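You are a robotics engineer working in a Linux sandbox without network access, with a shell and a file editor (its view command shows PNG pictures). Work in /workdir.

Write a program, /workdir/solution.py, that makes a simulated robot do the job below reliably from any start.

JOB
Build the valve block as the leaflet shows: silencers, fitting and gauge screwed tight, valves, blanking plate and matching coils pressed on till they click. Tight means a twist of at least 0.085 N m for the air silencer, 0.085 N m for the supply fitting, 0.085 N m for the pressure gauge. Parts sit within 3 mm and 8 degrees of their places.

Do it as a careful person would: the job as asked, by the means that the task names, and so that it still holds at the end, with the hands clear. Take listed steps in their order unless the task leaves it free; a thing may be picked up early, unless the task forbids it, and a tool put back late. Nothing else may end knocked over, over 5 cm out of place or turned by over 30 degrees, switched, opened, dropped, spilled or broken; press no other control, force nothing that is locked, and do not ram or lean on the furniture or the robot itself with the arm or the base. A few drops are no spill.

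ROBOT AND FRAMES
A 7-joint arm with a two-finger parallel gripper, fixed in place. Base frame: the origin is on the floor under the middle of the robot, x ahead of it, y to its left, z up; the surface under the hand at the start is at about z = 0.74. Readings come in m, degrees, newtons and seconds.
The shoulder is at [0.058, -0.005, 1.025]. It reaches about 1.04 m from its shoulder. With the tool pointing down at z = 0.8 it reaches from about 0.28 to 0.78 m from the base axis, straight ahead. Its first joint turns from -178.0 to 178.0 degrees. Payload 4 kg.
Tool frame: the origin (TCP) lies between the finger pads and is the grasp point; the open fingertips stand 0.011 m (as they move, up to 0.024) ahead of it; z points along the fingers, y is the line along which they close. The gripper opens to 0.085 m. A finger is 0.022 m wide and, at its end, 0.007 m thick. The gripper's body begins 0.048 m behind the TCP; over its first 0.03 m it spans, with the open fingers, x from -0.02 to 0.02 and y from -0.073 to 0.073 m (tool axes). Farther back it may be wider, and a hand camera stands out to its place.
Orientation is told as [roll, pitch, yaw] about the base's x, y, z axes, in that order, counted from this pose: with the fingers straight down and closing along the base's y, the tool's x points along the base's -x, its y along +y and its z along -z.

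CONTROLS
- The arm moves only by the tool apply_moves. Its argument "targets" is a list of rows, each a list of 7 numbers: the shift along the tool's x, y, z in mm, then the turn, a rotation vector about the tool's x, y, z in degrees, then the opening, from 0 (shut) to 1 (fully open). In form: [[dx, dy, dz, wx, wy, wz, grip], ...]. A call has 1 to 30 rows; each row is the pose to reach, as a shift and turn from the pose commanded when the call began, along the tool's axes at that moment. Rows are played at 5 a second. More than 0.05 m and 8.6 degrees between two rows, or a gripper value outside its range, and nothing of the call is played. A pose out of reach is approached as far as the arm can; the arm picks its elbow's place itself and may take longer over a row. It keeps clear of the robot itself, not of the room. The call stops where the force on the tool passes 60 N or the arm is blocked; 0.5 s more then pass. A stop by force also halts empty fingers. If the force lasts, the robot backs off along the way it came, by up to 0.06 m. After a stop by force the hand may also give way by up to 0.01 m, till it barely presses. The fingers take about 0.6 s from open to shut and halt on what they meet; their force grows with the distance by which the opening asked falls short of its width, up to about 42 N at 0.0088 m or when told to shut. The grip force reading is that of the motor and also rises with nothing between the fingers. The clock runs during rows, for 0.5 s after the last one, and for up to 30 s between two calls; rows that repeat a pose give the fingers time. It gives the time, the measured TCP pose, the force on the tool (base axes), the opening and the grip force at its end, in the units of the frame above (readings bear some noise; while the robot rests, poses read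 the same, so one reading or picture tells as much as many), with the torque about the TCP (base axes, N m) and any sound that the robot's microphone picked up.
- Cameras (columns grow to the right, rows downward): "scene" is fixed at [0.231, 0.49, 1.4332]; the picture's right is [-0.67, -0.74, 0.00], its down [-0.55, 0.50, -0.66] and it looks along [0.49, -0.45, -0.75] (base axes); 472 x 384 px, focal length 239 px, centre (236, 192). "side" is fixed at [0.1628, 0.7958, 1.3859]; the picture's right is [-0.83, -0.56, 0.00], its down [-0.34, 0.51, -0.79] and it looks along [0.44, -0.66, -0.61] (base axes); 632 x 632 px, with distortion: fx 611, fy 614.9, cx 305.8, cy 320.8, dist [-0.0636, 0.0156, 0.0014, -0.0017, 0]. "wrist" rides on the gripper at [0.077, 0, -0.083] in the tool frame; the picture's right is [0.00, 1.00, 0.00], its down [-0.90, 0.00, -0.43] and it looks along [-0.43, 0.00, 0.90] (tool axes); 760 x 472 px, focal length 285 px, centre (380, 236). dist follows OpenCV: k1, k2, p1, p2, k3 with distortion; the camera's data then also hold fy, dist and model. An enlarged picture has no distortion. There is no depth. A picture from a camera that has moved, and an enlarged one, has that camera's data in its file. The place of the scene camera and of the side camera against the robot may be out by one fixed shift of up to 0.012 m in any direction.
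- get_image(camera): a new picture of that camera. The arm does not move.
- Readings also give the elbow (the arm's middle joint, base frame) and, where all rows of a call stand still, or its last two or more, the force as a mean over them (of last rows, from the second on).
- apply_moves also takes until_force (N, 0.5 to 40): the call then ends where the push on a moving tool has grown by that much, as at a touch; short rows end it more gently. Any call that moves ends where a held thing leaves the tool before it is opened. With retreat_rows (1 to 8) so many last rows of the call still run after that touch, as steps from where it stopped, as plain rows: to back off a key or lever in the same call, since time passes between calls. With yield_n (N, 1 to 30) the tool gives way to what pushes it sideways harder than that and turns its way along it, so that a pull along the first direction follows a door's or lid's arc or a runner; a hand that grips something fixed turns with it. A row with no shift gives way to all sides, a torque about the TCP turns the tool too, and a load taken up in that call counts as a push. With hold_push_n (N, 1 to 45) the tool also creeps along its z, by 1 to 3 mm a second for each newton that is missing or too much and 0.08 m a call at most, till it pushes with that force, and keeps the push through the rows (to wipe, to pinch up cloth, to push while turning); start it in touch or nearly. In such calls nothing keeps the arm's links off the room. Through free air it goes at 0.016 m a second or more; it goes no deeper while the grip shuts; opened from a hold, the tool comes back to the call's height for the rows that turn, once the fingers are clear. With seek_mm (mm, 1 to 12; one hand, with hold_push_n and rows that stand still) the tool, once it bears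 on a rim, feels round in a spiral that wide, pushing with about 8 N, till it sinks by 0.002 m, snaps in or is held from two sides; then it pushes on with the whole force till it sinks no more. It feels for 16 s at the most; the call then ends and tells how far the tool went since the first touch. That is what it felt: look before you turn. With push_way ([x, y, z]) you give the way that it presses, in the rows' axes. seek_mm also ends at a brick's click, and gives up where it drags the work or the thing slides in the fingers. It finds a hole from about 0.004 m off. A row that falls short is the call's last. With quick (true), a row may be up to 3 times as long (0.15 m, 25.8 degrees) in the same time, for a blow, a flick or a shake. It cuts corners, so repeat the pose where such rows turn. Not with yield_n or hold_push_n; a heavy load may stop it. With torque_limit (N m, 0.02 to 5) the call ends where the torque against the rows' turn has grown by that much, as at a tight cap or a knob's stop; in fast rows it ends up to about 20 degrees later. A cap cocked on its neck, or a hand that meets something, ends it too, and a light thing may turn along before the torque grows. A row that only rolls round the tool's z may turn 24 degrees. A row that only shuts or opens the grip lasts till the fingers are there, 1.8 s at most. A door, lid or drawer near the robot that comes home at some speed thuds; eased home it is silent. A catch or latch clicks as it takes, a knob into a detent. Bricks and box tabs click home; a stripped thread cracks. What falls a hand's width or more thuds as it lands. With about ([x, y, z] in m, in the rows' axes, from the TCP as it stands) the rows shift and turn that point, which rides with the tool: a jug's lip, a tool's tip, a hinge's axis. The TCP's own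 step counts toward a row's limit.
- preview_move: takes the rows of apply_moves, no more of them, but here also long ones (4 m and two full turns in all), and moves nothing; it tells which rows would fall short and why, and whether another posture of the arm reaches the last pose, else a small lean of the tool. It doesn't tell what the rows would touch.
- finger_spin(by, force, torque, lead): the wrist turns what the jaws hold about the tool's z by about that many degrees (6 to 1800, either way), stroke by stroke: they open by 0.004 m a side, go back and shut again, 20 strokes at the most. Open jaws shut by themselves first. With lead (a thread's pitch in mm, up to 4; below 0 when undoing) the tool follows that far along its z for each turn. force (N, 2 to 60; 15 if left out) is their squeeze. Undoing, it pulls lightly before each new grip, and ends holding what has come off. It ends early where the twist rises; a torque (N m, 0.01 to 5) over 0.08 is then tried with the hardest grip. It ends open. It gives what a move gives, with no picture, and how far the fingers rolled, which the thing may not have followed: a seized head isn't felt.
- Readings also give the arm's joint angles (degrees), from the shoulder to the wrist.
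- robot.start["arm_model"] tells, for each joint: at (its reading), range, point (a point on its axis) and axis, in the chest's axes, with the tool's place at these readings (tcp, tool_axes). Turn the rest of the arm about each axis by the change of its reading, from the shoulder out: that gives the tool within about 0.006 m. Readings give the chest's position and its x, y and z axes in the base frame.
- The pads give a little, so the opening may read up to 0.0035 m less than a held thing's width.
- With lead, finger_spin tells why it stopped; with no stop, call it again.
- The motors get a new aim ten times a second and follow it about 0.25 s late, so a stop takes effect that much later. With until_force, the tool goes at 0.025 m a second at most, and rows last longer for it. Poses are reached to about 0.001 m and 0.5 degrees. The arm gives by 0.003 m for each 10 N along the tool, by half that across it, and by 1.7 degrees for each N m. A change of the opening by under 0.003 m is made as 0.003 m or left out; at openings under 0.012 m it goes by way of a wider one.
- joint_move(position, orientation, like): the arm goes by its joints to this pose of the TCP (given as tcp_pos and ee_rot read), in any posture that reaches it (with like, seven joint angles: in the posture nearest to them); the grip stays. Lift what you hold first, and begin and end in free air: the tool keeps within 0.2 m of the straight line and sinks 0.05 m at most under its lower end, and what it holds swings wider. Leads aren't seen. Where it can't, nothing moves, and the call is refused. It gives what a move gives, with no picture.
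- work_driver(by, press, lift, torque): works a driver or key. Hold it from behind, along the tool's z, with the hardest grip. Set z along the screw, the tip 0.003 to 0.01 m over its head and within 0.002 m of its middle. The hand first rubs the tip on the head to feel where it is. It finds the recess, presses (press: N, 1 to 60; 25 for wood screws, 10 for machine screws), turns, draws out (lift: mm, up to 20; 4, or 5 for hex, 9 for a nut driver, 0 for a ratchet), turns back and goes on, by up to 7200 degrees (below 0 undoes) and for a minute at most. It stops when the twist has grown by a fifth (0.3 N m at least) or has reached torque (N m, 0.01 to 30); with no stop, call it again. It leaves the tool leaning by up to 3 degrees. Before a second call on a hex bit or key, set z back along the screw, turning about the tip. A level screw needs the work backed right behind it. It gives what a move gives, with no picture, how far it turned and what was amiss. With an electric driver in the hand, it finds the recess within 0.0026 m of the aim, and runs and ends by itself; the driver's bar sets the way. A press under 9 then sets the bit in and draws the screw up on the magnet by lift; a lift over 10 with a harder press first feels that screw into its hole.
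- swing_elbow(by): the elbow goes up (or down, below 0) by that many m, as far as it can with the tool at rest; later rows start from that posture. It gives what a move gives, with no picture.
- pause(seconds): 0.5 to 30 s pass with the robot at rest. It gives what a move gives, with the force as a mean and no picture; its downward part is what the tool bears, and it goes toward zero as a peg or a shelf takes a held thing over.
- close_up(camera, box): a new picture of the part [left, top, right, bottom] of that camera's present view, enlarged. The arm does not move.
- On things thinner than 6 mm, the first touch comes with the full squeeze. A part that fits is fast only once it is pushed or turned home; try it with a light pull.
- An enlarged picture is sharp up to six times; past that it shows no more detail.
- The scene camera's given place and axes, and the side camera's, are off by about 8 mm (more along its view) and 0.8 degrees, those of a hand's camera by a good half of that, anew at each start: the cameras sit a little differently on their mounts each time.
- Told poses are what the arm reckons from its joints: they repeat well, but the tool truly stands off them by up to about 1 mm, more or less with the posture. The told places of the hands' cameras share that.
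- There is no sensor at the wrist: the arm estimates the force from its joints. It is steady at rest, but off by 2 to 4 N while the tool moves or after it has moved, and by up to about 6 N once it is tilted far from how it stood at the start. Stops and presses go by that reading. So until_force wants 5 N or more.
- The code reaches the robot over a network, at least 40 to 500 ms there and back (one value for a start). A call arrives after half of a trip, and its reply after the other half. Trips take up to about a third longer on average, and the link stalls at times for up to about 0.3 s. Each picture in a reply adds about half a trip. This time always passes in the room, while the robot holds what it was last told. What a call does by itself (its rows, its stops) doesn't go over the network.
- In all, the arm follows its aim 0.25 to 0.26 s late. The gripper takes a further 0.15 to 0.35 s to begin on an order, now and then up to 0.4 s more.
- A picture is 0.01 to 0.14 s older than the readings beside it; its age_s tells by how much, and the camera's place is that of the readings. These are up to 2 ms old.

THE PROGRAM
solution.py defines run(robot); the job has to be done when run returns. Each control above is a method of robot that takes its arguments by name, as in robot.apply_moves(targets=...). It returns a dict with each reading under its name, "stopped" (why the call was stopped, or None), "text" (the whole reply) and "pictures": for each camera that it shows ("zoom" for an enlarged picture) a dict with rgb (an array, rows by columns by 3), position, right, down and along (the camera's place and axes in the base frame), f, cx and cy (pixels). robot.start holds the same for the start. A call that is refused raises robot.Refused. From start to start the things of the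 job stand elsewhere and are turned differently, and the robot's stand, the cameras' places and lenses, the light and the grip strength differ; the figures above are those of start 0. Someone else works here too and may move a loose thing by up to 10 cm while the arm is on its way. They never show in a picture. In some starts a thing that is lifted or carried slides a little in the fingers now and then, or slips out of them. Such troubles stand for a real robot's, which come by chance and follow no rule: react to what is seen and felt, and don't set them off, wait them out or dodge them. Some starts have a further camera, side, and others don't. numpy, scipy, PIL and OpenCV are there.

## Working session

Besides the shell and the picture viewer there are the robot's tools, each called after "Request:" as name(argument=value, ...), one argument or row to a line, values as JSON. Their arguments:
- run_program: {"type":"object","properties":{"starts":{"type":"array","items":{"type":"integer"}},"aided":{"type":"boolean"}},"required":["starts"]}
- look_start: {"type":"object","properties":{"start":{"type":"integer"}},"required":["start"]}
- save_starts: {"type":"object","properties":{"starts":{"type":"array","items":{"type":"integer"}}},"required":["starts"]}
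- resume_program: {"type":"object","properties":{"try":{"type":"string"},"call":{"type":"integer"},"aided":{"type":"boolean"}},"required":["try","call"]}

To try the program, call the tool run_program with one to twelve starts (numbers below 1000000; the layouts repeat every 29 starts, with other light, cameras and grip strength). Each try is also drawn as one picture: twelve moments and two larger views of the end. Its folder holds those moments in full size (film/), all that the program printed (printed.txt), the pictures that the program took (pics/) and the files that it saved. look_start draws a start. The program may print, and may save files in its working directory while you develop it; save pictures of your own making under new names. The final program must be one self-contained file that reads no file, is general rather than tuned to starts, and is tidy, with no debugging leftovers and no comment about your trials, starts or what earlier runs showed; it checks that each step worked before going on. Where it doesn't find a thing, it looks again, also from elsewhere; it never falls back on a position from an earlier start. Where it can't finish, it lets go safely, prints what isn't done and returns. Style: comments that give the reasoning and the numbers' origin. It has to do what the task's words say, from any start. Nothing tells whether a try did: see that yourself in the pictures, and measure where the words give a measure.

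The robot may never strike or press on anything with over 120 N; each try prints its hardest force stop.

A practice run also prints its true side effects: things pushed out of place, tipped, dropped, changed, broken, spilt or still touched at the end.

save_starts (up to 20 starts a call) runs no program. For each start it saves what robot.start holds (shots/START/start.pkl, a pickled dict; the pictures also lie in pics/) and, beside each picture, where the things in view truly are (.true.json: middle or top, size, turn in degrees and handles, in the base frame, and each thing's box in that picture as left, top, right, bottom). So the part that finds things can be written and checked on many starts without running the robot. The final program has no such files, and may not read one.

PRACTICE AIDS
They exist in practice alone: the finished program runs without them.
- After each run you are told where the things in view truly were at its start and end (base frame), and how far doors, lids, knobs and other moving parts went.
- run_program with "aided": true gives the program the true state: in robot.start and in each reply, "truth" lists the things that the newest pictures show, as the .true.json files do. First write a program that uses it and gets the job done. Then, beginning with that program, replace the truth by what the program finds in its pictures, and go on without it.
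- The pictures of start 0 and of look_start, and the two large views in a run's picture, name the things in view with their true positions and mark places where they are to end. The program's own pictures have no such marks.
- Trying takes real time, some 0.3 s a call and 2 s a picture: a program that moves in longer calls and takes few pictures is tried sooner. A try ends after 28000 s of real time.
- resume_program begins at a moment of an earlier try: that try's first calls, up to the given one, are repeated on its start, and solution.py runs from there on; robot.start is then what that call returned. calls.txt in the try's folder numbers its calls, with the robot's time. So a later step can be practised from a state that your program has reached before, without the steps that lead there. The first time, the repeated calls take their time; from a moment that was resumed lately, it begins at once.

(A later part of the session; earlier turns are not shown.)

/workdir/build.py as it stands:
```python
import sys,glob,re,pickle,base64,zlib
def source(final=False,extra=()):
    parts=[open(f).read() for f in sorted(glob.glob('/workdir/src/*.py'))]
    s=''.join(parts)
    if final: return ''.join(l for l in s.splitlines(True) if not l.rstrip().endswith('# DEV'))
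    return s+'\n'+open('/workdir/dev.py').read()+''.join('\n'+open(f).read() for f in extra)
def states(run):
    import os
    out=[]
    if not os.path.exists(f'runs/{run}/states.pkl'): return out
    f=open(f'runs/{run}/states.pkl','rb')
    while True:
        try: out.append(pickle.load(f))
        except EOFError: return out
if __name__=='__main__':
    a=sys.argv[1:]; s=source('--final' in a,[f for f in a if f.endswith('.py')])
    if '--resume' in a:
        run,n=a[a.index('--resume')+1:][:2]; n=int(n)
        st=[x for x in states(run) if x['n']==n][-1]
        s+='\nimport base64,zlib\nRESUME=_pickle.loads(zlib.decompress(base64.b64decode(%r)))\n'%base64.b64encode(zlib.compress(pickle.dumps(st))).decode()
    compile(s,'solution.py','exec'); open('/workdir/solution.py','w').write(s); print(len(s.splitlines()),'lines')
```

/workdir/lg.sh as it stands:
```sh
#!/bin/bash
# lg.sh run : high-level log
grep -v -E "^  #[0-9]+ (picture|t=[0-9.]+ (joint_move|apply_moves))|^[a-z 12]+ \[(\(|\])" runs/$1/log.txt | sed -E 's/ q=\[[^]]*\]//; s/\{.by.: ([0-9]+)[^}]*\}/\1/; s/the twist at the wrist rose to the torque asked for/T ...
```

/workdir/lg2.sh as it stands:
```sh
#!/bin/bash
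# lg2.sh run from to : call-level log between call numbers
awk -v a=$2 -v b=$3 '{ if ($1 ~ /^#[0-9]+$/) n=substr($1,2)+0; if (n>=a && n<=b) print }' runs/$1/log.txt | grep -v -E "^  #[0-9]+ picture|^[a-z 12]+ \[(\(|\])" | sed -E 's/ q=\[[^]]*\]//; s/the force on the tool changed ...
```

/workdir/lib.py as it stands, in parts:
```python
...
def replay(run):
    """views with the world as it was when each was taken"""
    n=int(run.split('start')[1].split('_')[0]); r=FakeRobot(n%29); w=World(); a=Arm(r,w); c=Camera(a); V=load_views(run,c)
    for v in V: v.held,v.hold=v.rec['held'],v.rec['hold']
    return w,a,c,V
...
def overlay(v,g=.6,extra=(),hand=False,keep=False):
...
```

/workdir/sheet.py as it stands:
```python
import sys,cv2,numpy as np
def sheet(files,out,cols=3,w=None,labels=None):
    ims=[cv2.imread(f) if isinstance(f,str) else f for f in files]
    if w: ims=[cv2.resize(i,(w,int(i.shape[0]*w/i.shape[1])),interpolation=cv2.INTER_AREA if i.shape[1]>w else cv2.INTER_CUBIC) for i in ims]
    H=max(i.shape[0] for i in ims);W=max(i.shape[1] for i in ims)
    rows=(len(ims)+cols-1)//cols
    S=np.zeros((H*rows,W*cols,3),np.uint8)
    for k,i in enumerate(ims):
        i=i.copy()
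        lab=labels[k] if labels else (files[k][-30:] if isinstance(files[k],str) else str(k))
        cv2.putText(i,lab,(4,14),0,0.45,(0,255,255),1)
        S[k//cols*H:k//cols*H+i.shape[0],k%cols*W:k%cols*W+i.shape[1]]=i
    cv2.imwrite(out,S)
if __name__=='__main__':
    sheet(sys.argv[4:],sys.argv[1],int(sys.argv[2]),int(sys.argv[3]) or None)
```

```bash
cd /workdir; ls -la runs | tail -16; for d in runs/014*; do echo $d $(ls $d | tr '\n' ' '); done; free -m; ./lg.sh 014_start3 170 | head -120
```

```text
drwxr-xr-x  4 agent agent 4096 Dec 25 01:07 013_start2
drwxr-xr-x  4 agent agent 4096 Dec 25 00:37 013_start26
drwxr-xr-x  4 agent agent 4096 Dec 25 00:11 013_start3
drwxr-xr-x  4 agent agent 4096 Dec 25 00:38 013_start5
drwxr-xr-x  4 agent agent 4096 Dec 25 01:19 014_start1
drwxr-xr-x  4 agent agent 4096 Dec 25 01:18 014_start11
drwxr-xr-x  4 agent agent 4096 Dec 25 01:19 014_start12
drwxr-xr-x  4 agent agent 4096 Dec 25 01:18 014_start13
drwxr-xr-x  4 agent agent 4096 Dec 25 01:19 014_start15
drwxr-xr-x  4 agent agent 4096 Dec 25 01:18 014_start2
drwxr-xr-x  4 agent agent 4096 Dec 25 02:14 014_start3
drwxr-xr-x  4 agent agent 4096 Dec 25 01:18 014_start4
drwxr-xr-x  4 agent agent 4096 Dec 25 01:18 014_start6
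drwxr-xr-x  4 agent agent 4096 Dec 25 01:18 014_start7
drwxr-xr-x  4 agent agent 4096 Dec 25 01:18 014_start8
drwxr-xr-x  4 agent agent 4096 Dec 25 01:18 014_start9
runs/014_start1 log.txt pics printed.txt solution.py views.pkl
runs/014_start11 log.txt pics printed.txt solution.py views.pkl
runs/014_start12 log.txt pics printed.txt solution.py views.pkl
runs/014_start13 log.txt pics printed.txt solution.py views.pkl
runs/014_start15 log.txt pics printed.txt solution.py views.pkl
runs/014_start2 log.txt pics printed.txt solution.py views.pkl
runs/014_start3 calls.txt film film.png log.txt pics printed.txt solution.py states.pkl views.pkl
runs/014_start4 log.txt pics printed.txt solution.py views.pkl
runs/014_start6 log.txt pics printed.txt solution.py views.pkl
runs/014_start7 log.txt pics printed.txt solution.py views.pkl
runs/014_start8 log.txt pics printed.txt solution.py views.pkl
runs/014_start9 log.txt pics printed.txt solution.py views.pkl
               total        used        free      shared  buff/cache   available
Mem:            3984         341        3465          13         404        3643
Swap:              0           0           0
calibrated [-0.91 1.11 -5.8 0.09 0.21 -0.44] [0.82, 0.35, 0.82, 0.72, 0.62]
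== checkpoint 60 silencer 1
== at silencer 1 [0.7179 0.3224 0.7482] 94
== move silencer 1 -> fitting holder cost 1.4 lean 60 w 16 [0.6233 0.2289 0.7471]
pre-grasp silencer 1 0.0 1.0 [ 0. 0. 0. -0. 0. -0.]
TROUBLE the silencer 1 is not as it was
block found manifold [0.96, 0.96, 0.47, 0.09] 1.0 0.6 0.0
== checkpoint 71 silencer 1
== at silencer 1 [0.7282 0.4011 0.7481] 94
== move silencer 1 -> fitting holder cost 1.4 lean 60 w 16 [0.6233 0.2289 0.7471]
pre-grasp silencer 1 0.99 1.0 [-0.2 -0.9 -0. -0. -0. -0.6]
hold silencer 1 0.99 0.99 0.72 [ 1.3 -0.5 0. ] [ 0.1 -0.5 1.9] [ 0. -2. -0.]
block fitting holder 0.98 0.67 [-0.8 1.8 -0. -0. 0. 0.1]
lowered silencer 1 fitting holder 0.5
== checkpoint 102 silencer 1
== at silencer 1 [0.6228 0.2295 0.7679] 0
== move silencer 1 -> manifold cost 0.1 lean 0 w 16 [0.6765 0.1287 0.7634]
pre-grasp silencer 1 1.0 0.88 [ 0.4 -0.1 0. 0. 0. 0.2]
hold silencer 1 1.0 1.0 0.62 [-0.1 0. -0. ] [ 0.4 0. -0.5] [ 0. 0.4 -0. ]
block manifold 0.94 0.33 [ 0.3 -0.1 0. 0. 0. 0.1]
lowered silencer 1 manifold 4.2
 #121 t=285.4 finger_spin 1440 p=[0.6763, 0.1292, 0.8122] r=[0.1, 0.2, 9.7] F=[1.4, -0.4, 0.8] w=24.0 rolled: 980.0 | strokes: 6
 #122 t=309.8 finger_spin 360 p=[0.6767, 0.129, 0.8123] r=[-0.2, -0.1, 150.8] F=[1.0, 0.1, 0.7] w=23.6 rolled: 95.0 | strokes: 3 | stopped: TIGHT
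 #123 t=321.5 finger_spin 360 p=[0.6772, 0.1285, 0.8127] r=[-0.4, -0.1, 144.5] F=[1.4, -1.8, 0.6] w=22.8 rolled: 2.0 | strokes: 2 | stopped: TIGHT
screwed silencer 1 2 2.8
block found manifold [1.0, 0.99, 0.46, 0.08] 0.95 0.6 0.2
sits silencer 1 2 0.99 0.58 [-0.1 -0.1 -0. -0. 0. 0. ] 0.91 0.99 [-0.1 0.2 0.6] 0.7
== checkpoint 127 silencer 2
== at silencer 2 [0.6684 0.2753 0.7483] 94
== move silencer 2 -> None cost 2.0 lean 90 w 42 [0.5121 0.3834 0.7499]
pre-grasp silencer 2 1.0 1.0 [0.4 0.4 0. 0. 0. 0. ]
hold silencer 2 1.0 1.0 0.81 [-0.1 0.3 0. ] [-0.4 0.3 0.3] [-0. -0. 0.]
lowered silencer 2 None 0.2
== checkpoint 148 silencer 2
== at silencer 2 [0.4941 0.3934 0.7482] 94
== move silencer 2 -> fitting holder cost 1.2 lean 45 w 16 [0.5633 0.229 0.7471]
pre-grasp silencer 2 1.0 1.0 [-0.2 0.5 0. -0. 0. 0. ]
hold silencer 2 0.99 0.99 0.46 [-0.6 0.3 0. ] [ 0.5 0.3 -0.8] [-0. 1. -0.]
block fitting holder 1.0 0.43 [-1.4 1.6 -0. 0. 0. -0.1]
lowered silencer 2 fitting holder -0.5
== checkpoint 170 silencer 2
== at silencer 2 [0.5623 0.2306 0.768 ] 0
== move silencer 2 -> manifold cost 0.2 lean 0 w 16 [0.6247 0.1296 0.7634]
pre-grasp silencer 2 0.99 0.81 [-0.3 -0.5 0. -0. -0. -0.1]
hold silencer 2 0.98 0.98 0.61 [ 0.4 0.4 -0. ] [ 0.5 0.4 -0. ] [0. 0.1 0. ]
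block manifold 0.99 0.25 [ 0. -0.5 0. 0. 0. 0. ]
lowered silencer 2 manifold 5.3
 #190 t=497.5 finger_spin 1440 p=[0.6249, 0.1299, 0.8134] r=[0.1, 0.2, -0.7] F=[1.2, -1.1, 1.1] w=24.0 rolled: 900.0 | strokes: 6
 #191 t=523.9 finger_spin 360 p=[0.6249, 0.1301, 0.8134] r=[0.1, -0.3, 57.8] F=[0.5, -1.4, -0.8] w=23.6 rolled: 143.0 | strokes: 3 | stopped: TIGHT
 #192 t=535.7 finger_spin 360 p=[0.6251, 0.1304, 0.8135] r=[0.1, -0.3, 54.3] F=[1.2, 0.4, 0.3] w=22.8 rolled: 0.0 | strokes: 2 | stopped: TIGHT
screwed silencer 2 2 3.7
block found manifold [0.98, 0.98, 0.47, 0.13] 0.89 0.6 0.0
sits silencer 2 2 0.96 0.53 [ 0.1 0. 0.2 0. -0. -0.1] 0.93 0.99 [-0.1 0.3 0.8] 0.9
== checkpoint 196 fitting
== at fitting [0.5114 0.2269 0.749 ] 90
== move fitting -> None cost 1.6 lean 90 w 20 [0.5029 0.3783 0.749 ]
pre-grasp fitting 0.83 1.0 [ 0.2 0.1 0. 0. -0. -0.1]
TROUBLE the fitting was not gripped as planned
block found manifold [0.98, 0.98, 0.47, 0.2] 0.89 0.1 0.0
== checkpoint 214 fitting
== at fitting [0.5123 0.2275 0.7489] 90
== move fitting -> None cost 1.7 lean 90 w 36 [0.5029 0.3783 0.749 ]
pre-grasp fitting 0.9 1.0 [-0. -0.4 0. -0. 0. -0.1]
hold fitting 1.0 1.0 0.79 [-0.4 0.5 -0. ] [-0.4 0.5 -0. ] [-0. -0. 0.]
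lowered fitting None -0.1
== checkpoint 235 fitting
== at fitting [0.4943 0.3935 0.7488] 90
== move fitting -> fitting holder cost 2.2 lean 52 w 20 [0.5634 0.289 0.7506]
pre-grasp fitting 0.98 1.0 [ 0.1 0.8 -0. 0. 0. 0.2]
hold fitting SLID 0.98 1.0 1.0 [-0.4 0.4 0. ] [2.9 0.4 7.1] [-0. 11.1 -0. ]
block fitting holder 0.8 0.69 [-1. 1.3 -0. -0. 0. -0. ]
lowered fitting fitting holder 1.2
== checkpoint 258 fitting
== at fitting [0.5677 0.2732 0.7639] 90
== move fitting -> fitting holder cost 3.0 lean 45 w 20 [0.5633 0.229 0.7506]
pre-grasp fitting 0.98 1.0 [ 1.6 -1.2 -0. 0. 0. 0.4]
hold fitting SLID 0.0 0.92 0.23 [0. 0. 0.] [-14.1 -0.7 3.5] [-0. -5. 0.]
block fitting holder 0.91 0.21 [-0.1 -0.6 -0. 0. 0. -0.1]
TROUBLE the fitting has slid too far in the fingers
hold fitting SLID 0.44 0.97 0.76 [0.3 1.7 0. ] [13. 1.1 -0.2] [ 0. 4.6 -0. ]
lowered fitting None -0.4
block found manifold [0.98, 0.98, 0.47, 0.12] 0.89 0.9 0.0
== checkpoint 297 fitting
== at fitting [0.4945 0.3929 0.7488] 90
== move fitting -> fitting holder cost 2.3 lean 52 w 20 [0.6233 0.2289 0.7506]
pre-grasp fitting 0.93 1.0 [-0. -0.8 -0. -0. -0. 0.3]
hold fitting SLID 0.96 1.0 0.95 [-0.9 0.4 0. ] [2. 0.3 4.4] [0. 8.6 0. ]
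block fitting holder 0.93 0.32 [-2. -1.4 -0. -0. 0. -0. ]
lowered fitting fitting holder 3.1
felt 2.6 [-6.7 3.9]
hold fitting 0.95 0.95 0.9 [ 1.9 -0.2 0. ] [-0.1 -0.2 1. ] [ 0. -2.2 -0. ]
block fitting holder 0.23 0.33 [ 0.2 -1.1 -0. -0. 0. -0. ]
block found fitting holder [0.95, 0.95, 0.96, 0.96] 1.0 7.5 2.1
hold fitting 0.96 0.96 0.88 [-0.1 -0. 0. ] [-1. 0. 0.2] [ 0. -1.2 0. ]
block fitting holder 1.0 0.33 [-1.4 -0.7 -0. -0. 0. -0. ]
lowered fitting fitting holder 4.8
felt 0.2 [ 6.3 -4.1]
== checkpoint 337 fitting
== at fitting [0.6232 0.2241 0.7639] 90
== move fitting -> None cost 1.6 lean 90 w 20 [0.5295 0.4049 0.749 ]
pre-grasp fitting 0.96 1.0 [ 0.1 0.3 -0. 0. -0. 0. ]
hold fitting 0.99 1.0 0.8 [-0.5 0.4 0. ] [-1. 0.4 0.7] [0. 0. 0.]
lowered fitting None 0.2
== checkpoint 360 fitting
== at fitting [0.515 0.4135 0.7489] 90
== move fitting -> fitting holder cost 2.2 lean 45 w 20 [0.6148 0.2286 0.7505]
pre-grasp fitting 0.94 1.0 [-0.3 0.4 -0. -0. 0. 0.1]
hold fitting SLID 0.98 1.0 0.99 [-0.7 0.4 0. ] [1.6 0.4 1.6] [-0. 4.9 -0. ]
block fitting holder 0.79 0.18 [-2.4 -1.8 0. 0. -0. -0.1]
lowered fitting fitting holder 4.5
felt -3.1 [-0.9 -4.7]
== checkpoint 384 fitting
== at fitting [0.6104 0.2243 0.7649] 0
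== move fitting -> manifold cost 0.8 lean 0 w 18 [0.6249 0.0793 0.7636]
pre-grasp fitting 0.94 0.89 [ 0.9 -0.4 0. -0. -0. 0.3]
hold fitting 0.98 0.98 0.69 [ 0.1 0.4 -0. ] [ 0.4 0.3 -0.1] [ 0. 0.5 -0. ]
block manifold 0.94 0.33 [-0.1 1.2 0. -0. -0. -0.1]
lowered fitting manifold 4.5
 #403 t=1085.2 finger_spin 1440 p=[0.6245, 0.0795, 0.8035] r=[0.3, 0.5, -0.6] F=[2.6, -0.4, 1.8] w=27.6 rolled: 960.0 | strokes: 6
 #404 t=1109.9 finger_spin 360 p=[0.6245, 0.0797, 0.8031] r=[0.4, -0.2, 120.6] F=[2.2, 0.5, -0.5] w=27.6 rolled: 95.0 | strokes: 3 | stopped: TIGHT
```

```bash
cd /workdir && for s in 1 2 4 11 12; do echo "== $s"; tail -2 runs/014_start$s/log.txt | cut -c1-160; cat runs/014_start$s/printed.txt | tail -3; done; ./lg.sh 014_start3 170 | sed -n 121,185p; dmesg 2>/dev/null | tail -5
```

```text
== 1
  #49 t=69.4 joint_move   p=[0.5772, 0.1952, 1.1039] r=[14.4, -18.5, -74.5] F=[0.8, -1.4, -0.7] w=85.3 gf=0.0 err[-0.  -0.2  0.2] q=[31, 26, -2, 67, 23, 79, 72]
  #50 picture 25 f=679.3 real=93
== 2
silencer 1 [(0.87, 0.91, [0.695, 0.331, 0.749], 93), (0.85, 0.86, [0.695, 0.331, 0.748], 93), (0.84, 0.88, [0.534, 0.177, 0.748], 93)]
silencer 2 [(0.85, 0.9, [0.534, 0.177, 0.748], 93), (0.84, 0.88, [0.534, 0.177, 0.748], 93), (0.61, 0.55, [0.534, 0.178, 0.748], 102)]
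== 4
  #51 picture 25 f=683.2 real=88
calibrated [-1.32  4.64 -2.2   0.6  -0.33 -0.18] [0.89, 0.38, 0.89, 0.87, 0.83]
== 11
blue valve [(0.77, 0.82, [0.561, 0.09, 0.749], 90), (0.7, 0.77, [0.561, 0.09, 0.75], 90), (0.7, 0.77, [0.561, 0.09, 0.75], 90)]
red valve [(0.8, 0.85, [0.489, -0.196, 0.75], 90), (0.72, 0.74, [0.489, -0.196, 0.75], 90), (0.72, 0.74, [0.489, -0.196, 0.75], 90)]
== 12
  #46 t=62.8 joint_move   p=[0.4717, 0.3779, 1.1082] r=[15.0, 11.5, -146.8] F=[-0.4, -0.4, -0.1] w=85.2 gf=0.2 err[-0.3  0.2  0.4] q=[52, 29, -1, 59, 18, 86, -2
  #47 picture 26 f=810.8 real=100
 #405 t=1121.4 finger_spin 360 p=[0.6243, 0.08, 0.8033] r=[0.4, -0.2, 117.8] F=[0.6, -0.2, 0.5] w=28.1 rolled: 2.0 | strokes: 2 | stopped: TIGHT
screwed fitting 2 2.3
block found manifold [0.98, 0.98, 0.47, 0.12] 0.85 0.6 0.1
sits fitting 2 0.96 0.52 [-0.1 0.1 0.1 0. 0. 0. ] 0.67 1.0 [-0.4 0.2 0.7] 1.2
== checkpoint 409 gauge
== at gauge [0.7968 0.3306 0.7598] 90
== move gauge -> fitting holder cost 1.1 lean 52 w 40 [0.6171 0.2886 0.747 ]
pre-grasp gauge 1.0 1.0 [-1. 0.3 -0. -0. -0. -0. ]
hold gauge SLID 0.55 0.99 0.85 [ 0.8 -0.2 0. ] [-0.2 0.1 2.3] [-0. 0.9 0. ]
block fitting holder 0.8 0.9 [-2.3 -3.6 0. 0. -0. -0.4]
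lowered gauge fitting holder 8.2
felt 0.0 [-0.5 -5.7]
== checkpoint 434 gauge
== at gauge [0.6155 0.2821 0.7714] 8
== move gauge -> manifold cost 0.2 lean 0 w 40 [0.6744 0.0793 0.7636]
pre-grasp gauge 1.0 1.0 [-0.1 -0.5 -0. 0. -0. -0.7]
TROUBLE the arm was stopped on its way
hold gauge 0.98 0.98 0.89 [-0.4 0.5 0. ] [-0.7 0.5 0.3] [ 0. -0.1 0. ]
block fitting holder 0.01 0.43 [-0.1 -0.1 0. -0. -0. -0. ]
block found fitting holder [0.0, 0.02, 0.03, 0.02] 1.0 0.3 0.0
block found fitting holder [0.0, 0.21, 0.21, 0.22] 0.56 142.0 4.4
TROUBLE setting down the fitting holder was not found
hold gauge 0.98 0.98 0.89 [-0. -0. 0.] [-0.4 -0. 0.4] [ 0. -0.2 -0. ]
block fitting holder 0.0 0.43 [ 0. -0. 0. -0. -0. 0.]
block found fitting holder [0.0, 0.03, 0.02, 0.02] 0.98 51.9 23.7
block found fitting holder [0.0, 0.25, 0.17, 0.2] 0.57 139.2 4.3
TROUBLE setting down the fitting holder was not found
block found manifold [0.72, 0.7, 0.4, 0.16] 0.85 0.5 0.0
== checkpoint 479 gauge
== at gauge [0.482 0.3554 0.7596] 90
== move gauge -> fitting holder cost 0.9 lean 45 w 40 [0.5571 0.2909 0.747 ]
pre-grasp gauge 0.99 1.0 [ 0.6 0.1 0. -0. -0. 0.1]
hold gauge 1.0 1.0 0.93 [-0.4 0.4 0. ] [-1. 0.3 0.3] [-0. -0.4 -0. ]
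block fitting holder 0.0 0.67 [ 0.3 -0. -0. -0. 0. -0. ]
block found fitting holder [0.0, 0.01, 0.01, 0.0] 1.0 0.0 0.0
block found fitting holder [0.0, 0.21, 0.22, 0.21] 0.49 153.7 0.2
TROUBLE the fitting holder was not found
hold gauge 1.0 1.0 0.93 [-0. -0. 0.] [-0.6 -0. 0.2] [-0. -0.5 -0. ]
block fitting holder 0.0 0.67 [ 0. -0. -0. -0. 0. -0.]
block found fitting holder [0.0, 0.0, 0.0, 0.01] 1.0 0.0 0.0
block found fitting holder [0.0, 0.18, 0.23, 0.2] 0.49 154.3 0.3
TROUBLE setting down the fitting holder was not found
hold gauge 1.0 1.0 0.93 [0. 0. 0.] [-0.7 -0. 0.1] [-0. -0.6 -0. ]
block fitting holder 0.0 0.67 [0. 0. 0. 0. 0. 0.]
block found fitting holder [0.0, 0.0, 0.01, 0.0] 1.0 0.0 0.0
block found fitting holder [0.0, 0.22, 0.24, 0.26] 0.39 156.9 1.0
TROUBLE setting down the fitting holder was not found
block found manifold [0.71, 0.7, 0.39, 0.1] 0.85 0.7 0.0
== checkpoint 534 gauge
TROUBLE the gauge was not found
block found manifold [0.73, 0.72, 0.41, 0.17] 0.85 0.4 0.0
== checkpoint 599 gauge
TROUBLE the gauge was not found
block found manifold [0.73, 0.73, 0.4, 0.17] 0.85 0.4 0.0
== checkpoint 697 gauge
TROUBLE the gauge was not found
block found manifold [0.71, 0.7, 0.37, 0.1] 0.85 0.7 0.0
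== checkpoint 752 gauge
TROUBLE the gauge was not found
block found manifold [0.73, 0.72, 0.4, 0.19] 0.85 0.8 0.1
== checkpoint 848 gauge
TROUBLE the gauge was not found
block found manifold [0.71, 0.7, 0.38, 0.11] 0.85 0.6 0.0
== checkpoint 898 gauge
TROUBLE the gauge was not found
```

```bash
cd /workdir && ./lg2.sh 014_start3 196 258 200 | grep -v "jm " | cut -c1-190; ./lg2.sh 014_start3 420 452 200| cut -c1-190
```

```text
block found manifold [0.98, 0.98, 0.47, 0.13] 0.89 0.6 0.0
sits silencer 2 2 0.96 0.53 [ 0.1 0. 0.2 0. -0. -0.1] 0.93 0.99 [-0.1 0.3 0.8] 0.9
== checkpoint 196 fitting
== at fitting [0.5114 0.2269 0.749 ] 90
== move fitting -> None cost 1.6 lean 90 w 20 [0.5029 0.3783 0.749 ]
 #203 t=564.4 am 4 p=[0.4465, 0.3436, 0.9511] r=[30.1, 6.7, -176.1] F=[2.0, -0.8, -0.3] w=31.6 err[-0. 0.3 0. ] 
pre-grasp fitting 0.83 1.0 [ 0.2 0.1 0. 0. -0. -0.1]
 #207 t=571.8 am 1 p=[0.5117, 0.2278, 0.7967] r=[0.1, 0.2, 75.3] F=[0.3, -1.5, 0.9] w=31.6 err[-0.1 -0.2 -0.1] 
 #208 t=573.5 am 1 {'until_force': 10} p=[0.5117, 0.2279, 0.7743] r=[0.1, 0.2, 75.3] F=[0.3, 1.3, 1.8] w=31.6 err[-0.1 -0.1 0. ] 
 #209 t=575.7 am 4 p=[0.5133, 0.2289, 0.7815] r=[-0.2, 0.0, 75.2] F=[0.1, -0.2, 13.4] w=0.0 err[1.5 0.9 7.2] 
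 #210 t=578.5 am 4 p=[0.5136, 0.2292, 0.7816] r=[-0.2, 0.1, 75.3] F=[2.2, -0.5, 0.4] w=32.0 err[1.8 1.2 7.3] 
TROUBLE the fitting was not gripped as planned
 #211 t=579.7 am 2 p=[0.5118, 0.2275, 0.8194] r=[-0.2, 0.0, 75.3] F=[1.2, 0.3, -0.8] w=32.0 err[-0. -0.5 0.1] 
block found manifold [0.98, 0.98, 0.47, 0.2] 0.89 0.1 0.0
== checkpoint 214 fitting
== at fitting [0.5123 0.2275 0.7489] 90
== move fitting -> None cost 1.7 lean 90 w 36 [0.5029 0.3783 0.749 ]
 #221 t=608.5 am 4 p=[0.4469, 0.3435, 0.9512] r=[30.1, 7.0, -176.2] F=[2.3, -1.1, 0.1] w=48.0 err[ 0.2 -0.3 -0. ] 
pre-grasp fitting 0.9 1.0 [-0. -0.4 0. -0. 0. -0.1]
 #224 t=613.5 am 1 p=[0.5126, 0.2272, 0.7889] r=[-0.2, -0.1, 165.6] F=[2.9, 1.1, 0.1] w=48.0 err[0.4 0.1 0.3] 
 #225 t=615.2 am 1 {'until_force': 10} p=[0.512, 0.2268, 0.7657] r=[-0.2, -0.1, 165.6] F=[0.7, -1.1, 0.8] w=48.0 err[-0.2 -0.3 -0.4] 
 #226 t=617.4 am 4 p=[0.5122, 0.2267, 0.7661] r=[-0.2, 0.0, 165.5] F=[1.1, -0.6, 0.3] w=35.6 err[-0. -0.4 0. ] 
 #227 t=618.9 am 3 p=[0.5122, 0.2271, 0.7963] r=[-0.2, -0.1, 165.5] F=[0.6, -0.8, -0.3] w=35.6 err[-0. 0. 0.2] 
hold fitting 1.0 1.0 0.79 [-0.4 0.5 -0. ] [-0.4 0.5 -0. ] [-0. -0. 0.]
 #232 t=625.4 am 1 p=[0.494, 0.3948, 0.7705] r=[-0.1, -0.1, -150.2] F=[1.7, -1.1, 1.5] w=35.6 err[-0. 0.3 0.3] 
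 #233 t=626.5 am 1 {'until_force': 7} p=[0.4941, 0.3942, 0.7661] r=[-0.1, -0.1, -150.2] F=[3.2, -1.7, 2.9] w=35.6 err[ 0.1 -0.3 0.4] 
lowered fitting None -0.1
 #234 t=628.3 am 4 p=[0.4941, 0.3942, 0.7661] r=[-0.1, -0.1, -150.2] F=[3.4, -1.5, 2.4] w=48.0 err[ 0.1 -0.3 0.4] 
 #235 t=629.5 am 2 p=[0.4941, 0.3943, 0.8108] r=[-0.1, -0.1, -150.2] F=[0.7, -1.0, 0.8] w=48.0 err[ 0.1 -0.2 0.1] 
== checkpoint 235 fitting
== at fitting [0.4943 0.3935 0.7488] 90
== move fitting -> fitting holder cost 2.2 lean 52 w 20 [0.5634 0.289 0.7506]
 #240 t=645.1 am 4 p=[0.3753, 0.4227, 0.9586] r=[29.1, 0.6, -119.6] F=[2.2, -1.5, -2.2] w=32.0 err[-0.3 -0.1 -0.1] 
pre-grasp fitting 0.98 1.0 [ 0.1 0.8 -0. 0. 0. 0.2]
 #244 t=652.3 am 1 p=[0.4807, 0.4177, 0.7851] r=[0.2, -38.1, -60.7] F=[2.3, -1.0, -1.0] w=32.0 err[-0.3 -0.1 0.4] 
 #245 t=654.0 am 1 {'until_force': 10} p=[0.4878, 0.4051, 0.7669] r=[0.1, -38.1, -60.3] F=[2.6, -1.1, -1.0] w=32.0 err[-0. -0.6 -0.1] 
 #246 t=656.0 am 4 p=[0.4876, 0.4052, 0.7669] r=[0.1, -38.1, -60.2] F=[2.8, -1.4, -1.5] w=20.8 err[-0.2 -0.5 -0.1] 
 #247 t=657.4 am 3 p=[0.4877, 0.4052, 0.7978] r=[0.1, -38.1, -60.3] F=[2.3, -2.3, -0.5] w=20.8 err[-0.1 -0.5 0.8] 
hold fitting SLID 0.98 1.0 1.0 [-0.4 0.4 0. ] [2.9 0.4 7.1] [-0. 11.1 -0. ]
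block fitting holder 0.8 0.69 [-1. 1.3 -0. -0. 0. -0. ]
 #255 t=674.9 am 2 p=[0.5529, 0.3068, 0.7969] r=[0.0, 41.0, 120.5] F=[3.1, -0.7, -1.5] w=20.8 err[-0.4 0.2 0.3] 
 #256 t=676.1 am 1 {'until_force': 7} p=[0.5533, 0.3061, 0.7892] r=[-0.1, 41.2, 120.4] F=[1.4, -0.9, 2.2] w=20.8 err[ 0. -0.5 1.6] 
lowered fitting fitting holder 1.2
 #257 t=678.2 am 4 p=[0.5533, 0.3062, 0.7874] r=[0.0, 40.7, 120.5] F=[2.2, -2.1, -0.8] w=33.2 err[ 0. -0.4 -0.2] 
 #258 t=679.4 am 2 p=[0.5378, 0.3315, 0.8218] r=[0.0, 40.7, 120.5] F=[-0.2, -0.9, -1.0] w=33.2 err[-0.5 -0.5 0.2] 
== checkpoint 258 fitting
 #420 t=1149.7 am 1 {'until_force': 10} p=[0.7727, 0.3355, 0.7719] r=[0.0, 37.8, 169.1] F=[3.0, -2.4, -1.4] w=52.0 err[0.2 0.1 0.2] 
 #421 t=1151.9 am 4 p=[0.7725, 0.3354, 0.7718] r=[0.0, 37.8, 169.1] F=[3.0, -2.1, -1.3] w=40.0 err[-0. 0. 0.1] 
 #422 t=1153.4 am 3 p=[0.7723, 0.3357, 0.8024] r=[0.0, 37.8, 169.1] F=[4.5, 1.4, -2.4] w=40.0 err[-0.2 0.3 0.7] 
 #423 t=1154.8 jm p=[0.7723, 0.3363, 0.8331] r=[0.0, 37.8, 169.1] F=[1.2, -1.2, -1.3] w=40.0 err[-0.4 0.8 0.2] 
 #424 t=1158.0 jm p=[0.7181, 0.3231, 0.8332] r=[34.5, 15.5, -138.2] F=[2.8, -0.9, -1.8] w=40.0 err[-0.1 0.3 0.3] 
 #425 t=1161.2 jm p=[0.6629, 0.3102, 0.8333] r=[37.0, -22.9, -102.9] F=[2.3, -1.4, -2.3] w=40.0 err[-0.7 0.2 0.4] 
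 #426 t=1164.1 jm p=[0.6084, 0.2976, 0.8324] r=[-0.2, -52.1, -47.3] F=[2.6, -0.5, -3.0] w=40.0 err[-0.5 0.5 -0.5] 
 #427 t=1165.2 jm p=[0.6084, 0.2977, 0.8174] r=[-0.1, -52.1, -47.4] F=[2.7, -1.3, -3.5] w=40.0 err[-0.6 0.4 0.6] 
hold gauge SLID 0.55 0.99 0.85 [ 0.8 -0.2 0. ] [-0.2 0.1 2.3] [-0. 0.9 0. ]
block fitting holder 0.8 0.9 [-2.3 -3.6 0. 0. -0. -0.4]
 #429 t=1166.8 am 1 p=[0.6045, 0.2954, 0.8097] r=[-0.1, -52.9, -47.8] F=[1.3, -1.1, -4.0] w=40.0 err[-0.7 -0. -0.1] 
 #430 t=1168.3 am 1 {'until_force': 7} p=[0.6045, 0.2957, 0.806] r=[-0.2, -52.8, -47.7] F=[2.9, -1.6, -3.0] w=40.0 err[-0.7 0.3 8.7] stopped in row 1: FORCE
lowered gauge fitting holder 8.2
 #431 t=1174.8 am 3 {'hold_push_n': 10, 'push_way': [0.7965299180241961, 0.0021104447559373647, 0.6045954314376676], 'seek_mm': 4} p=[0.6043, 0.2901, 0.7977] r=[0.0, -53.4, -47.8] F=[2.3, -1
 #432 t=1175.8 jm p=[0.6043, 0.2901, 0.7977] r=[0.0, -53.4, -47.8] F=[2.2, -1.9, -0.5] w=40.0 err[0. 0. 0.] 
felt 0.0 [-0.5 -5.7]
 #433 t=1177.9 am 4 p=[0.6043, 0.2901, 0.7977] r=[0.0, -53.4, -47.8] F=[2.1, -1.9, -0.9] w=52.4 err[0. 0. 0.] 
 #434 t=1179.1 am 2 p=[0.5793, 0.3172, 0.824] r=[0.0, -53.4, -47.8] F=[3.0, -0.4, -2.7] w=52.4 err[-0.7 0.3 -0.5] 
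== checkpoint 434 gauge
 #435 t=1180.4 jm p=[0.5799, 0.317, 0.8549] r=[0.0, -53.3, -47.8] F=[5.7, -2.5, -1.4] w=52.4 err[ 0.2 -0. 0.1] 
 #436 t=1182.7 jm p=[0.5807, 0.2701, 0.9165] r=[8.5, -22.2, -90.3] F=[1.0, -0.6, -1.0] w=52.4 err[-0.1 0.2 0.8] 
 #437 t=1184.9 jm p=[0.5816, 0.223, 1.0064] r=[-0.3, 8.1, -120.2] F=[0.4, -0.4, 0.3] w=52.4 err[-0.4 0.2 -0.3] 
 #439 t=1187.9 jm p=[0.5561, 0.3102, 1.0065] r=[9.0, -20.7, -63.4] F=[3.1, 0.0, -1.7] w=52.4 err[-0.2 0.1 0.1] 
== at gauge [0.6155 0.2821 0.7714] 8
== move gauge -> manifold cost 0.2 lean 0 w 40 [0.6744 0.0793 0.7636]
 #441 t=1191.0 am 4 p=[0.5559, 0.3102, 1.0063] r=[9.1, -20.7, -63.5] F=[2.7, 0.1, -1.4] w=52.4 err[-0.4 0.1 -0.1] 
 #442 t=1193.3 jm p=[0.6235, 0.2887, 0.8488] r=[-5.3, -5.5, -96.2] F=[1.6, -2.0, 1.1] w=52.4 err[0. 0.1 0.5] 
pre-grasp gauge 1.0 1.0 [-0.1 -0.5 -0. 0. -0. -0.7]
 #444 t=1195.0 am 1 p=[0.6211, 0.2867, 0.8261] r=[-5.3, -5.6, -96.2] F=[1.1, -0.8, -1.4] w=52.4 err[0. 0.5 0.1] 
 #445 t=1197.0 am 1 {'until_force': 10} p=[0.6184, 0.2847, 0.8034] r=[-5.3, -5.6, -96.2] F=[1.2, -1.0, -1.1] w=52.4 err[-0.3 0.4 -0.3] 
 #446 t=1199.0 am 4 p=[0.6183, 0.2846, 0.8041] r=[-5.4, -5.4, -96.1] F=[1.3, -1.4, -1.2] w=40.0 err[-0.4 0.3 0.4] 
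 #447 t=1200.4 am 3 p=[0.6187, 0.2843, 0.834] r=[-5.4, -5.2, -96.1] F=[1.4, -1.0, -3.3] w=40.0 err[-0. 0. 0.3] 
 #448 t=1202.0 jm p=[0.6186, 0.2842, 0.8939] r=[-5.4, -5.2, -96.1] F=[1.8, -1.0, -1.6] w=40.0 err[-0.3 0.3 0.5] 
 #449 t=1203.5 jm p=[0.6466, 0.1819, 0.8934] r=[-2.5, -2.6, -108.3] F=[0.7, -0.8, -1.9] w=40.0 err[-0.1 0.3 -0.1] 
 #450 t=1205.0 jm p=[0.6746, 0.079, 0.8938] r=[-0.1, -0.1, -120.5] F=[3.8, -2.1, -1.8] w=40.0 err[ 0.2 -0.3 0.3] 
 #451 t=1206.5 jm p=[0.6762, 0.0802, 0.849] r=[0.5, 0.1, -120.5] F=[1.4, -1.0, 8.5] w=40.0 err[1.8 0.9 6.7] 
TROUBLE the arm was stopped on its way
 #452 t=1207.9 am 3 p=[0.6738, 0.0798, 0.8723] r=[0.2, -0.2, -120.5] F=[1.7, -0.8, -0.5] w=40.0 err[-0.6 0.5 -0. ] 
```

```bash
cd /workdir && python3 - <<'E'
from lib import *
w,a,c,V=replay('014_start3')
H=[v for v in V if v.held in('fitting',) and v.rec['n']<390]
print([v.rec['n'] for v in H])
G=[v for v in V if 420<v.rec['n']<452]
print([v.rec['n'] for v in G])
sheet([overlay(v,.7) for v in H[1:7]+G[:6]],'v/a.png',3,620,labels=[str(v.rec['n']) for v in H[1:7]+G[:6]])
E
```

```text
[231, 254, 281, 289, 318, 325, 328, 331, 356, 378]
[428, 438, 440, 443]
```

View /workdir/v/a.png

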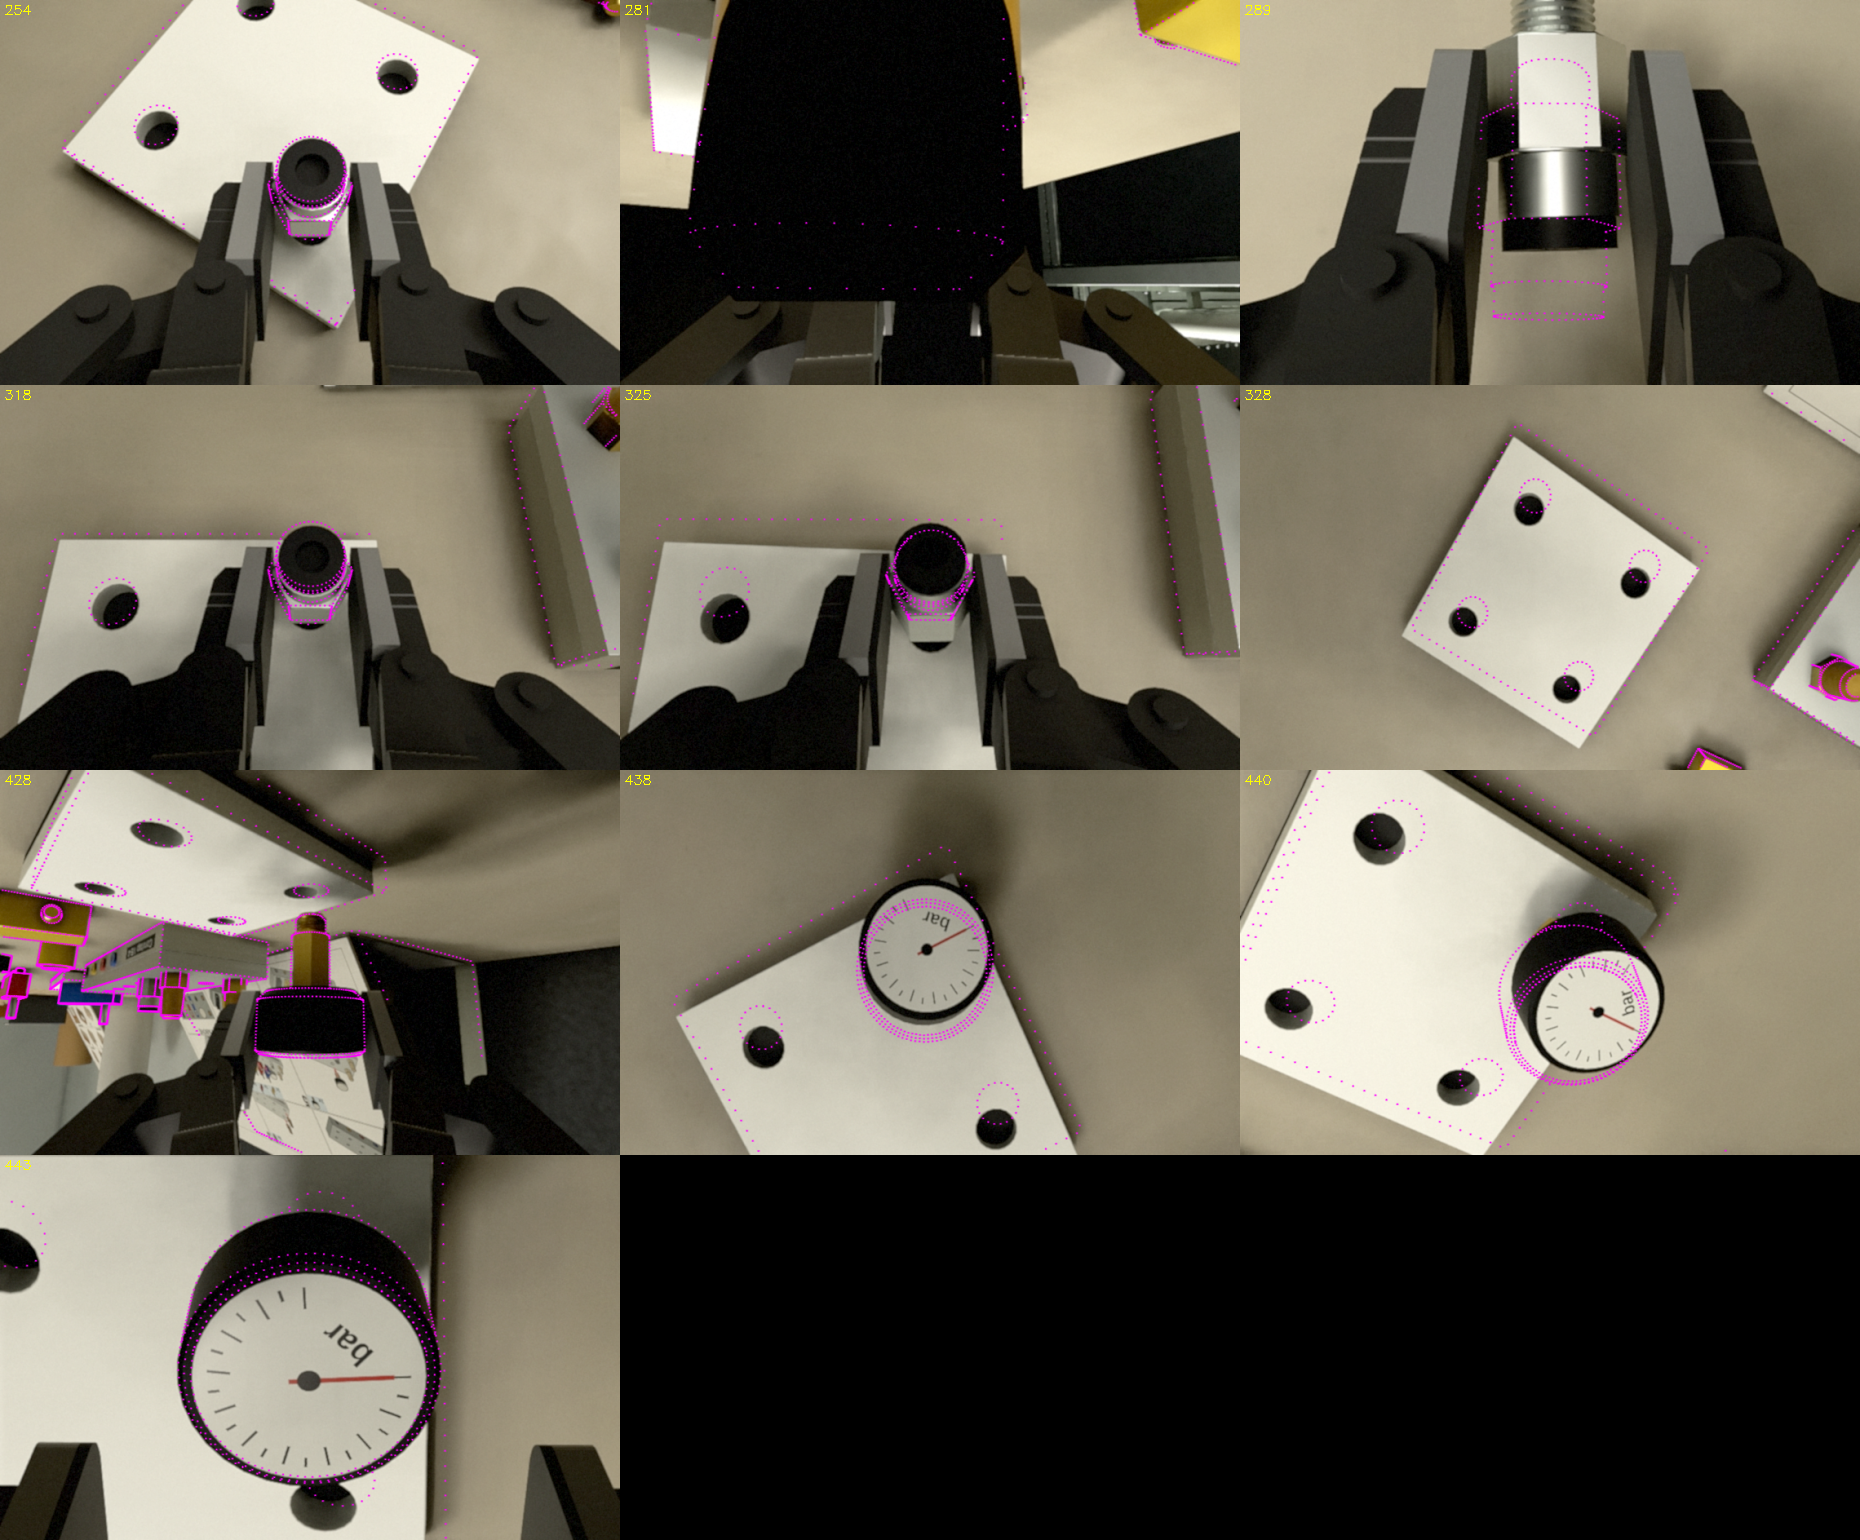

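```bash
cd /workdir && ls shots/3 shots/3/pics; python3 -c "
import json,glob
d=json.load(open(glob.glob('shots/3/pics/*side*.true.json')[0] if glob.glob('shots/3/pics/*side*.true.json') else glob.glob('shots/3/pics/*scene*.true.json')[0]))
print(type(d)); 
for t in (d if isinstance(d,list) else d['things'])[:30]:
    if 'gauge' in t['name'] or 'fitting' in t['name'] or 'red valve' in t['name']: print(t)
"; grep -h "== at gauge" runs/01[234]*/log.txt | awk '$NF<20'; grep -h "^hold" runs/01[34]*/log.txt | grep -c .; grep -h "^hold.*SLID" runs/013*/log.txt | cut -c1-130
```

```text
shots/3:
pics
start.pkl

shots/3/pics:
000_scene.json
000_scene.png
000_scene.true.json
000_side.json
000_side.png
000_side.true.json
000_wrist.json
000_wrist.png
000_wrist.true.json
<class 'dict'>
{'name': 'supply fitting', 'centre': [0.511, 0.227, 0.749], 'size': [0.021, 0.018, 0.036], 'yaw': 165.0, 'tilt': 90, 'foot_top_z': [0.74, 0.758], 'box': [266, 461, 288, 481]}
{'name': 'pressure gauge', 'centre': [0.797, 0.332, 0.76], 'size': [0.04, 0.04, 0.052], 'yaw': -11.0, 'tilt': 90, 'foot_top_z': [0.74, 0.78], 'box': [86, 429, 117, 459]}
{'name': 'red valve', 'centre': [0.545, -0.22, 0.773], 'size': [0.02, 0.076, 0.065], 'yaw': -4.0, 'tilt': 0, 'foot_top_z': [0.74, 0.805], 'box': [362, 283, 387, 315]}
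== at gauge [0.6121 0.4273 0.7728] 0
== at gauge [0.6673 0.2731 0.7736] 11
== at gauge [0.5726 0.2342 0.7728] 0
== at gauge [0.5642 0.3903 0.7729] 0
== at gauge [0.1551 0.6412 0.7729] 0
== at gauge [0.6155 0.2821 0.7714] 8
137
hold red valve SLID 0.74 0.92 0.86 [-0.5  1.1  0. ] [-1.4  1.1  1.4] [ 0.  -0.8 -0. ]
hold silencer 2 SLID 0.94 0.99 0.63 [0.1 0.5 0. ] [-0.6  0.5  2.6] [ 0.   4.7 -0. ]
hold silencer 2 SLID 0.95 1.0 0.6 [-0.8  0.5 -0. ] [ 0.6  0.4 -3.4] [-0.  -0.3 -0. ]
hold blue valve SLID 0.82 0.97 0.97 [-0.9 -0.2  0. ] [-0.3  0.4  4.7] [-0.   4.8  0. ]
hold yellow valve SLID 0.72 0.95 0.96 [-0.1  1.7 -0. ] [ 2.8 -0.1 -0.7] [-0.   3.8  0. ]
hold fitting SLID 0.97 0.98 0.53 [0.8 0.6 0. ] [-0.9  0.1 -0.9] [ 0.  -3.9  0. ]
hold fitting SLID 0.52 0.98 0.7 [ 1.1 -0.8  0. ] [ 4.1 -0.7  5.9] [ 0.  -1.6 -0. ]
hold fitting SLID 0.58 0.99 0.65 [0.4 1.2 0. ] [2.4 0.5 4. ] [-0. -2.  0.]
hold gauge SLID 0.95 0.96 0.89 [1.  0.8 0. ] [-2.1  0.5  1.4] [ 0. -3. -0.]
hold red valve SLID 0.91 0.98 0.97 [-0.4  0.5 -0. ] [0.6 0.5 2. ] [ 0.  3. -0.]
hold fitting SLID 0.69 0.79 0.56 [-0.6  0.3  0. ] [-1.8  0.1  1.1] [-0.  -5.4  0. ]
hold fitting SLID 0.7 0.85 0.56 [-1.5  1.8 -0. ] [-3.9  0.1  3.1] [ 0.  -8.3 -0. ]
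hold fitting SLID 0.88 0.94 0.51 [-2.5 -0.4 -0. ] [-4.5 -0.   2.1] [-0.  -5.8  0. ]
hold plate SLID 0.81 0.99 0.74 [ 0.5 -0.2  0. ] [-0.4  0.   2.1] [ 0.  -1.1  0. ]
```

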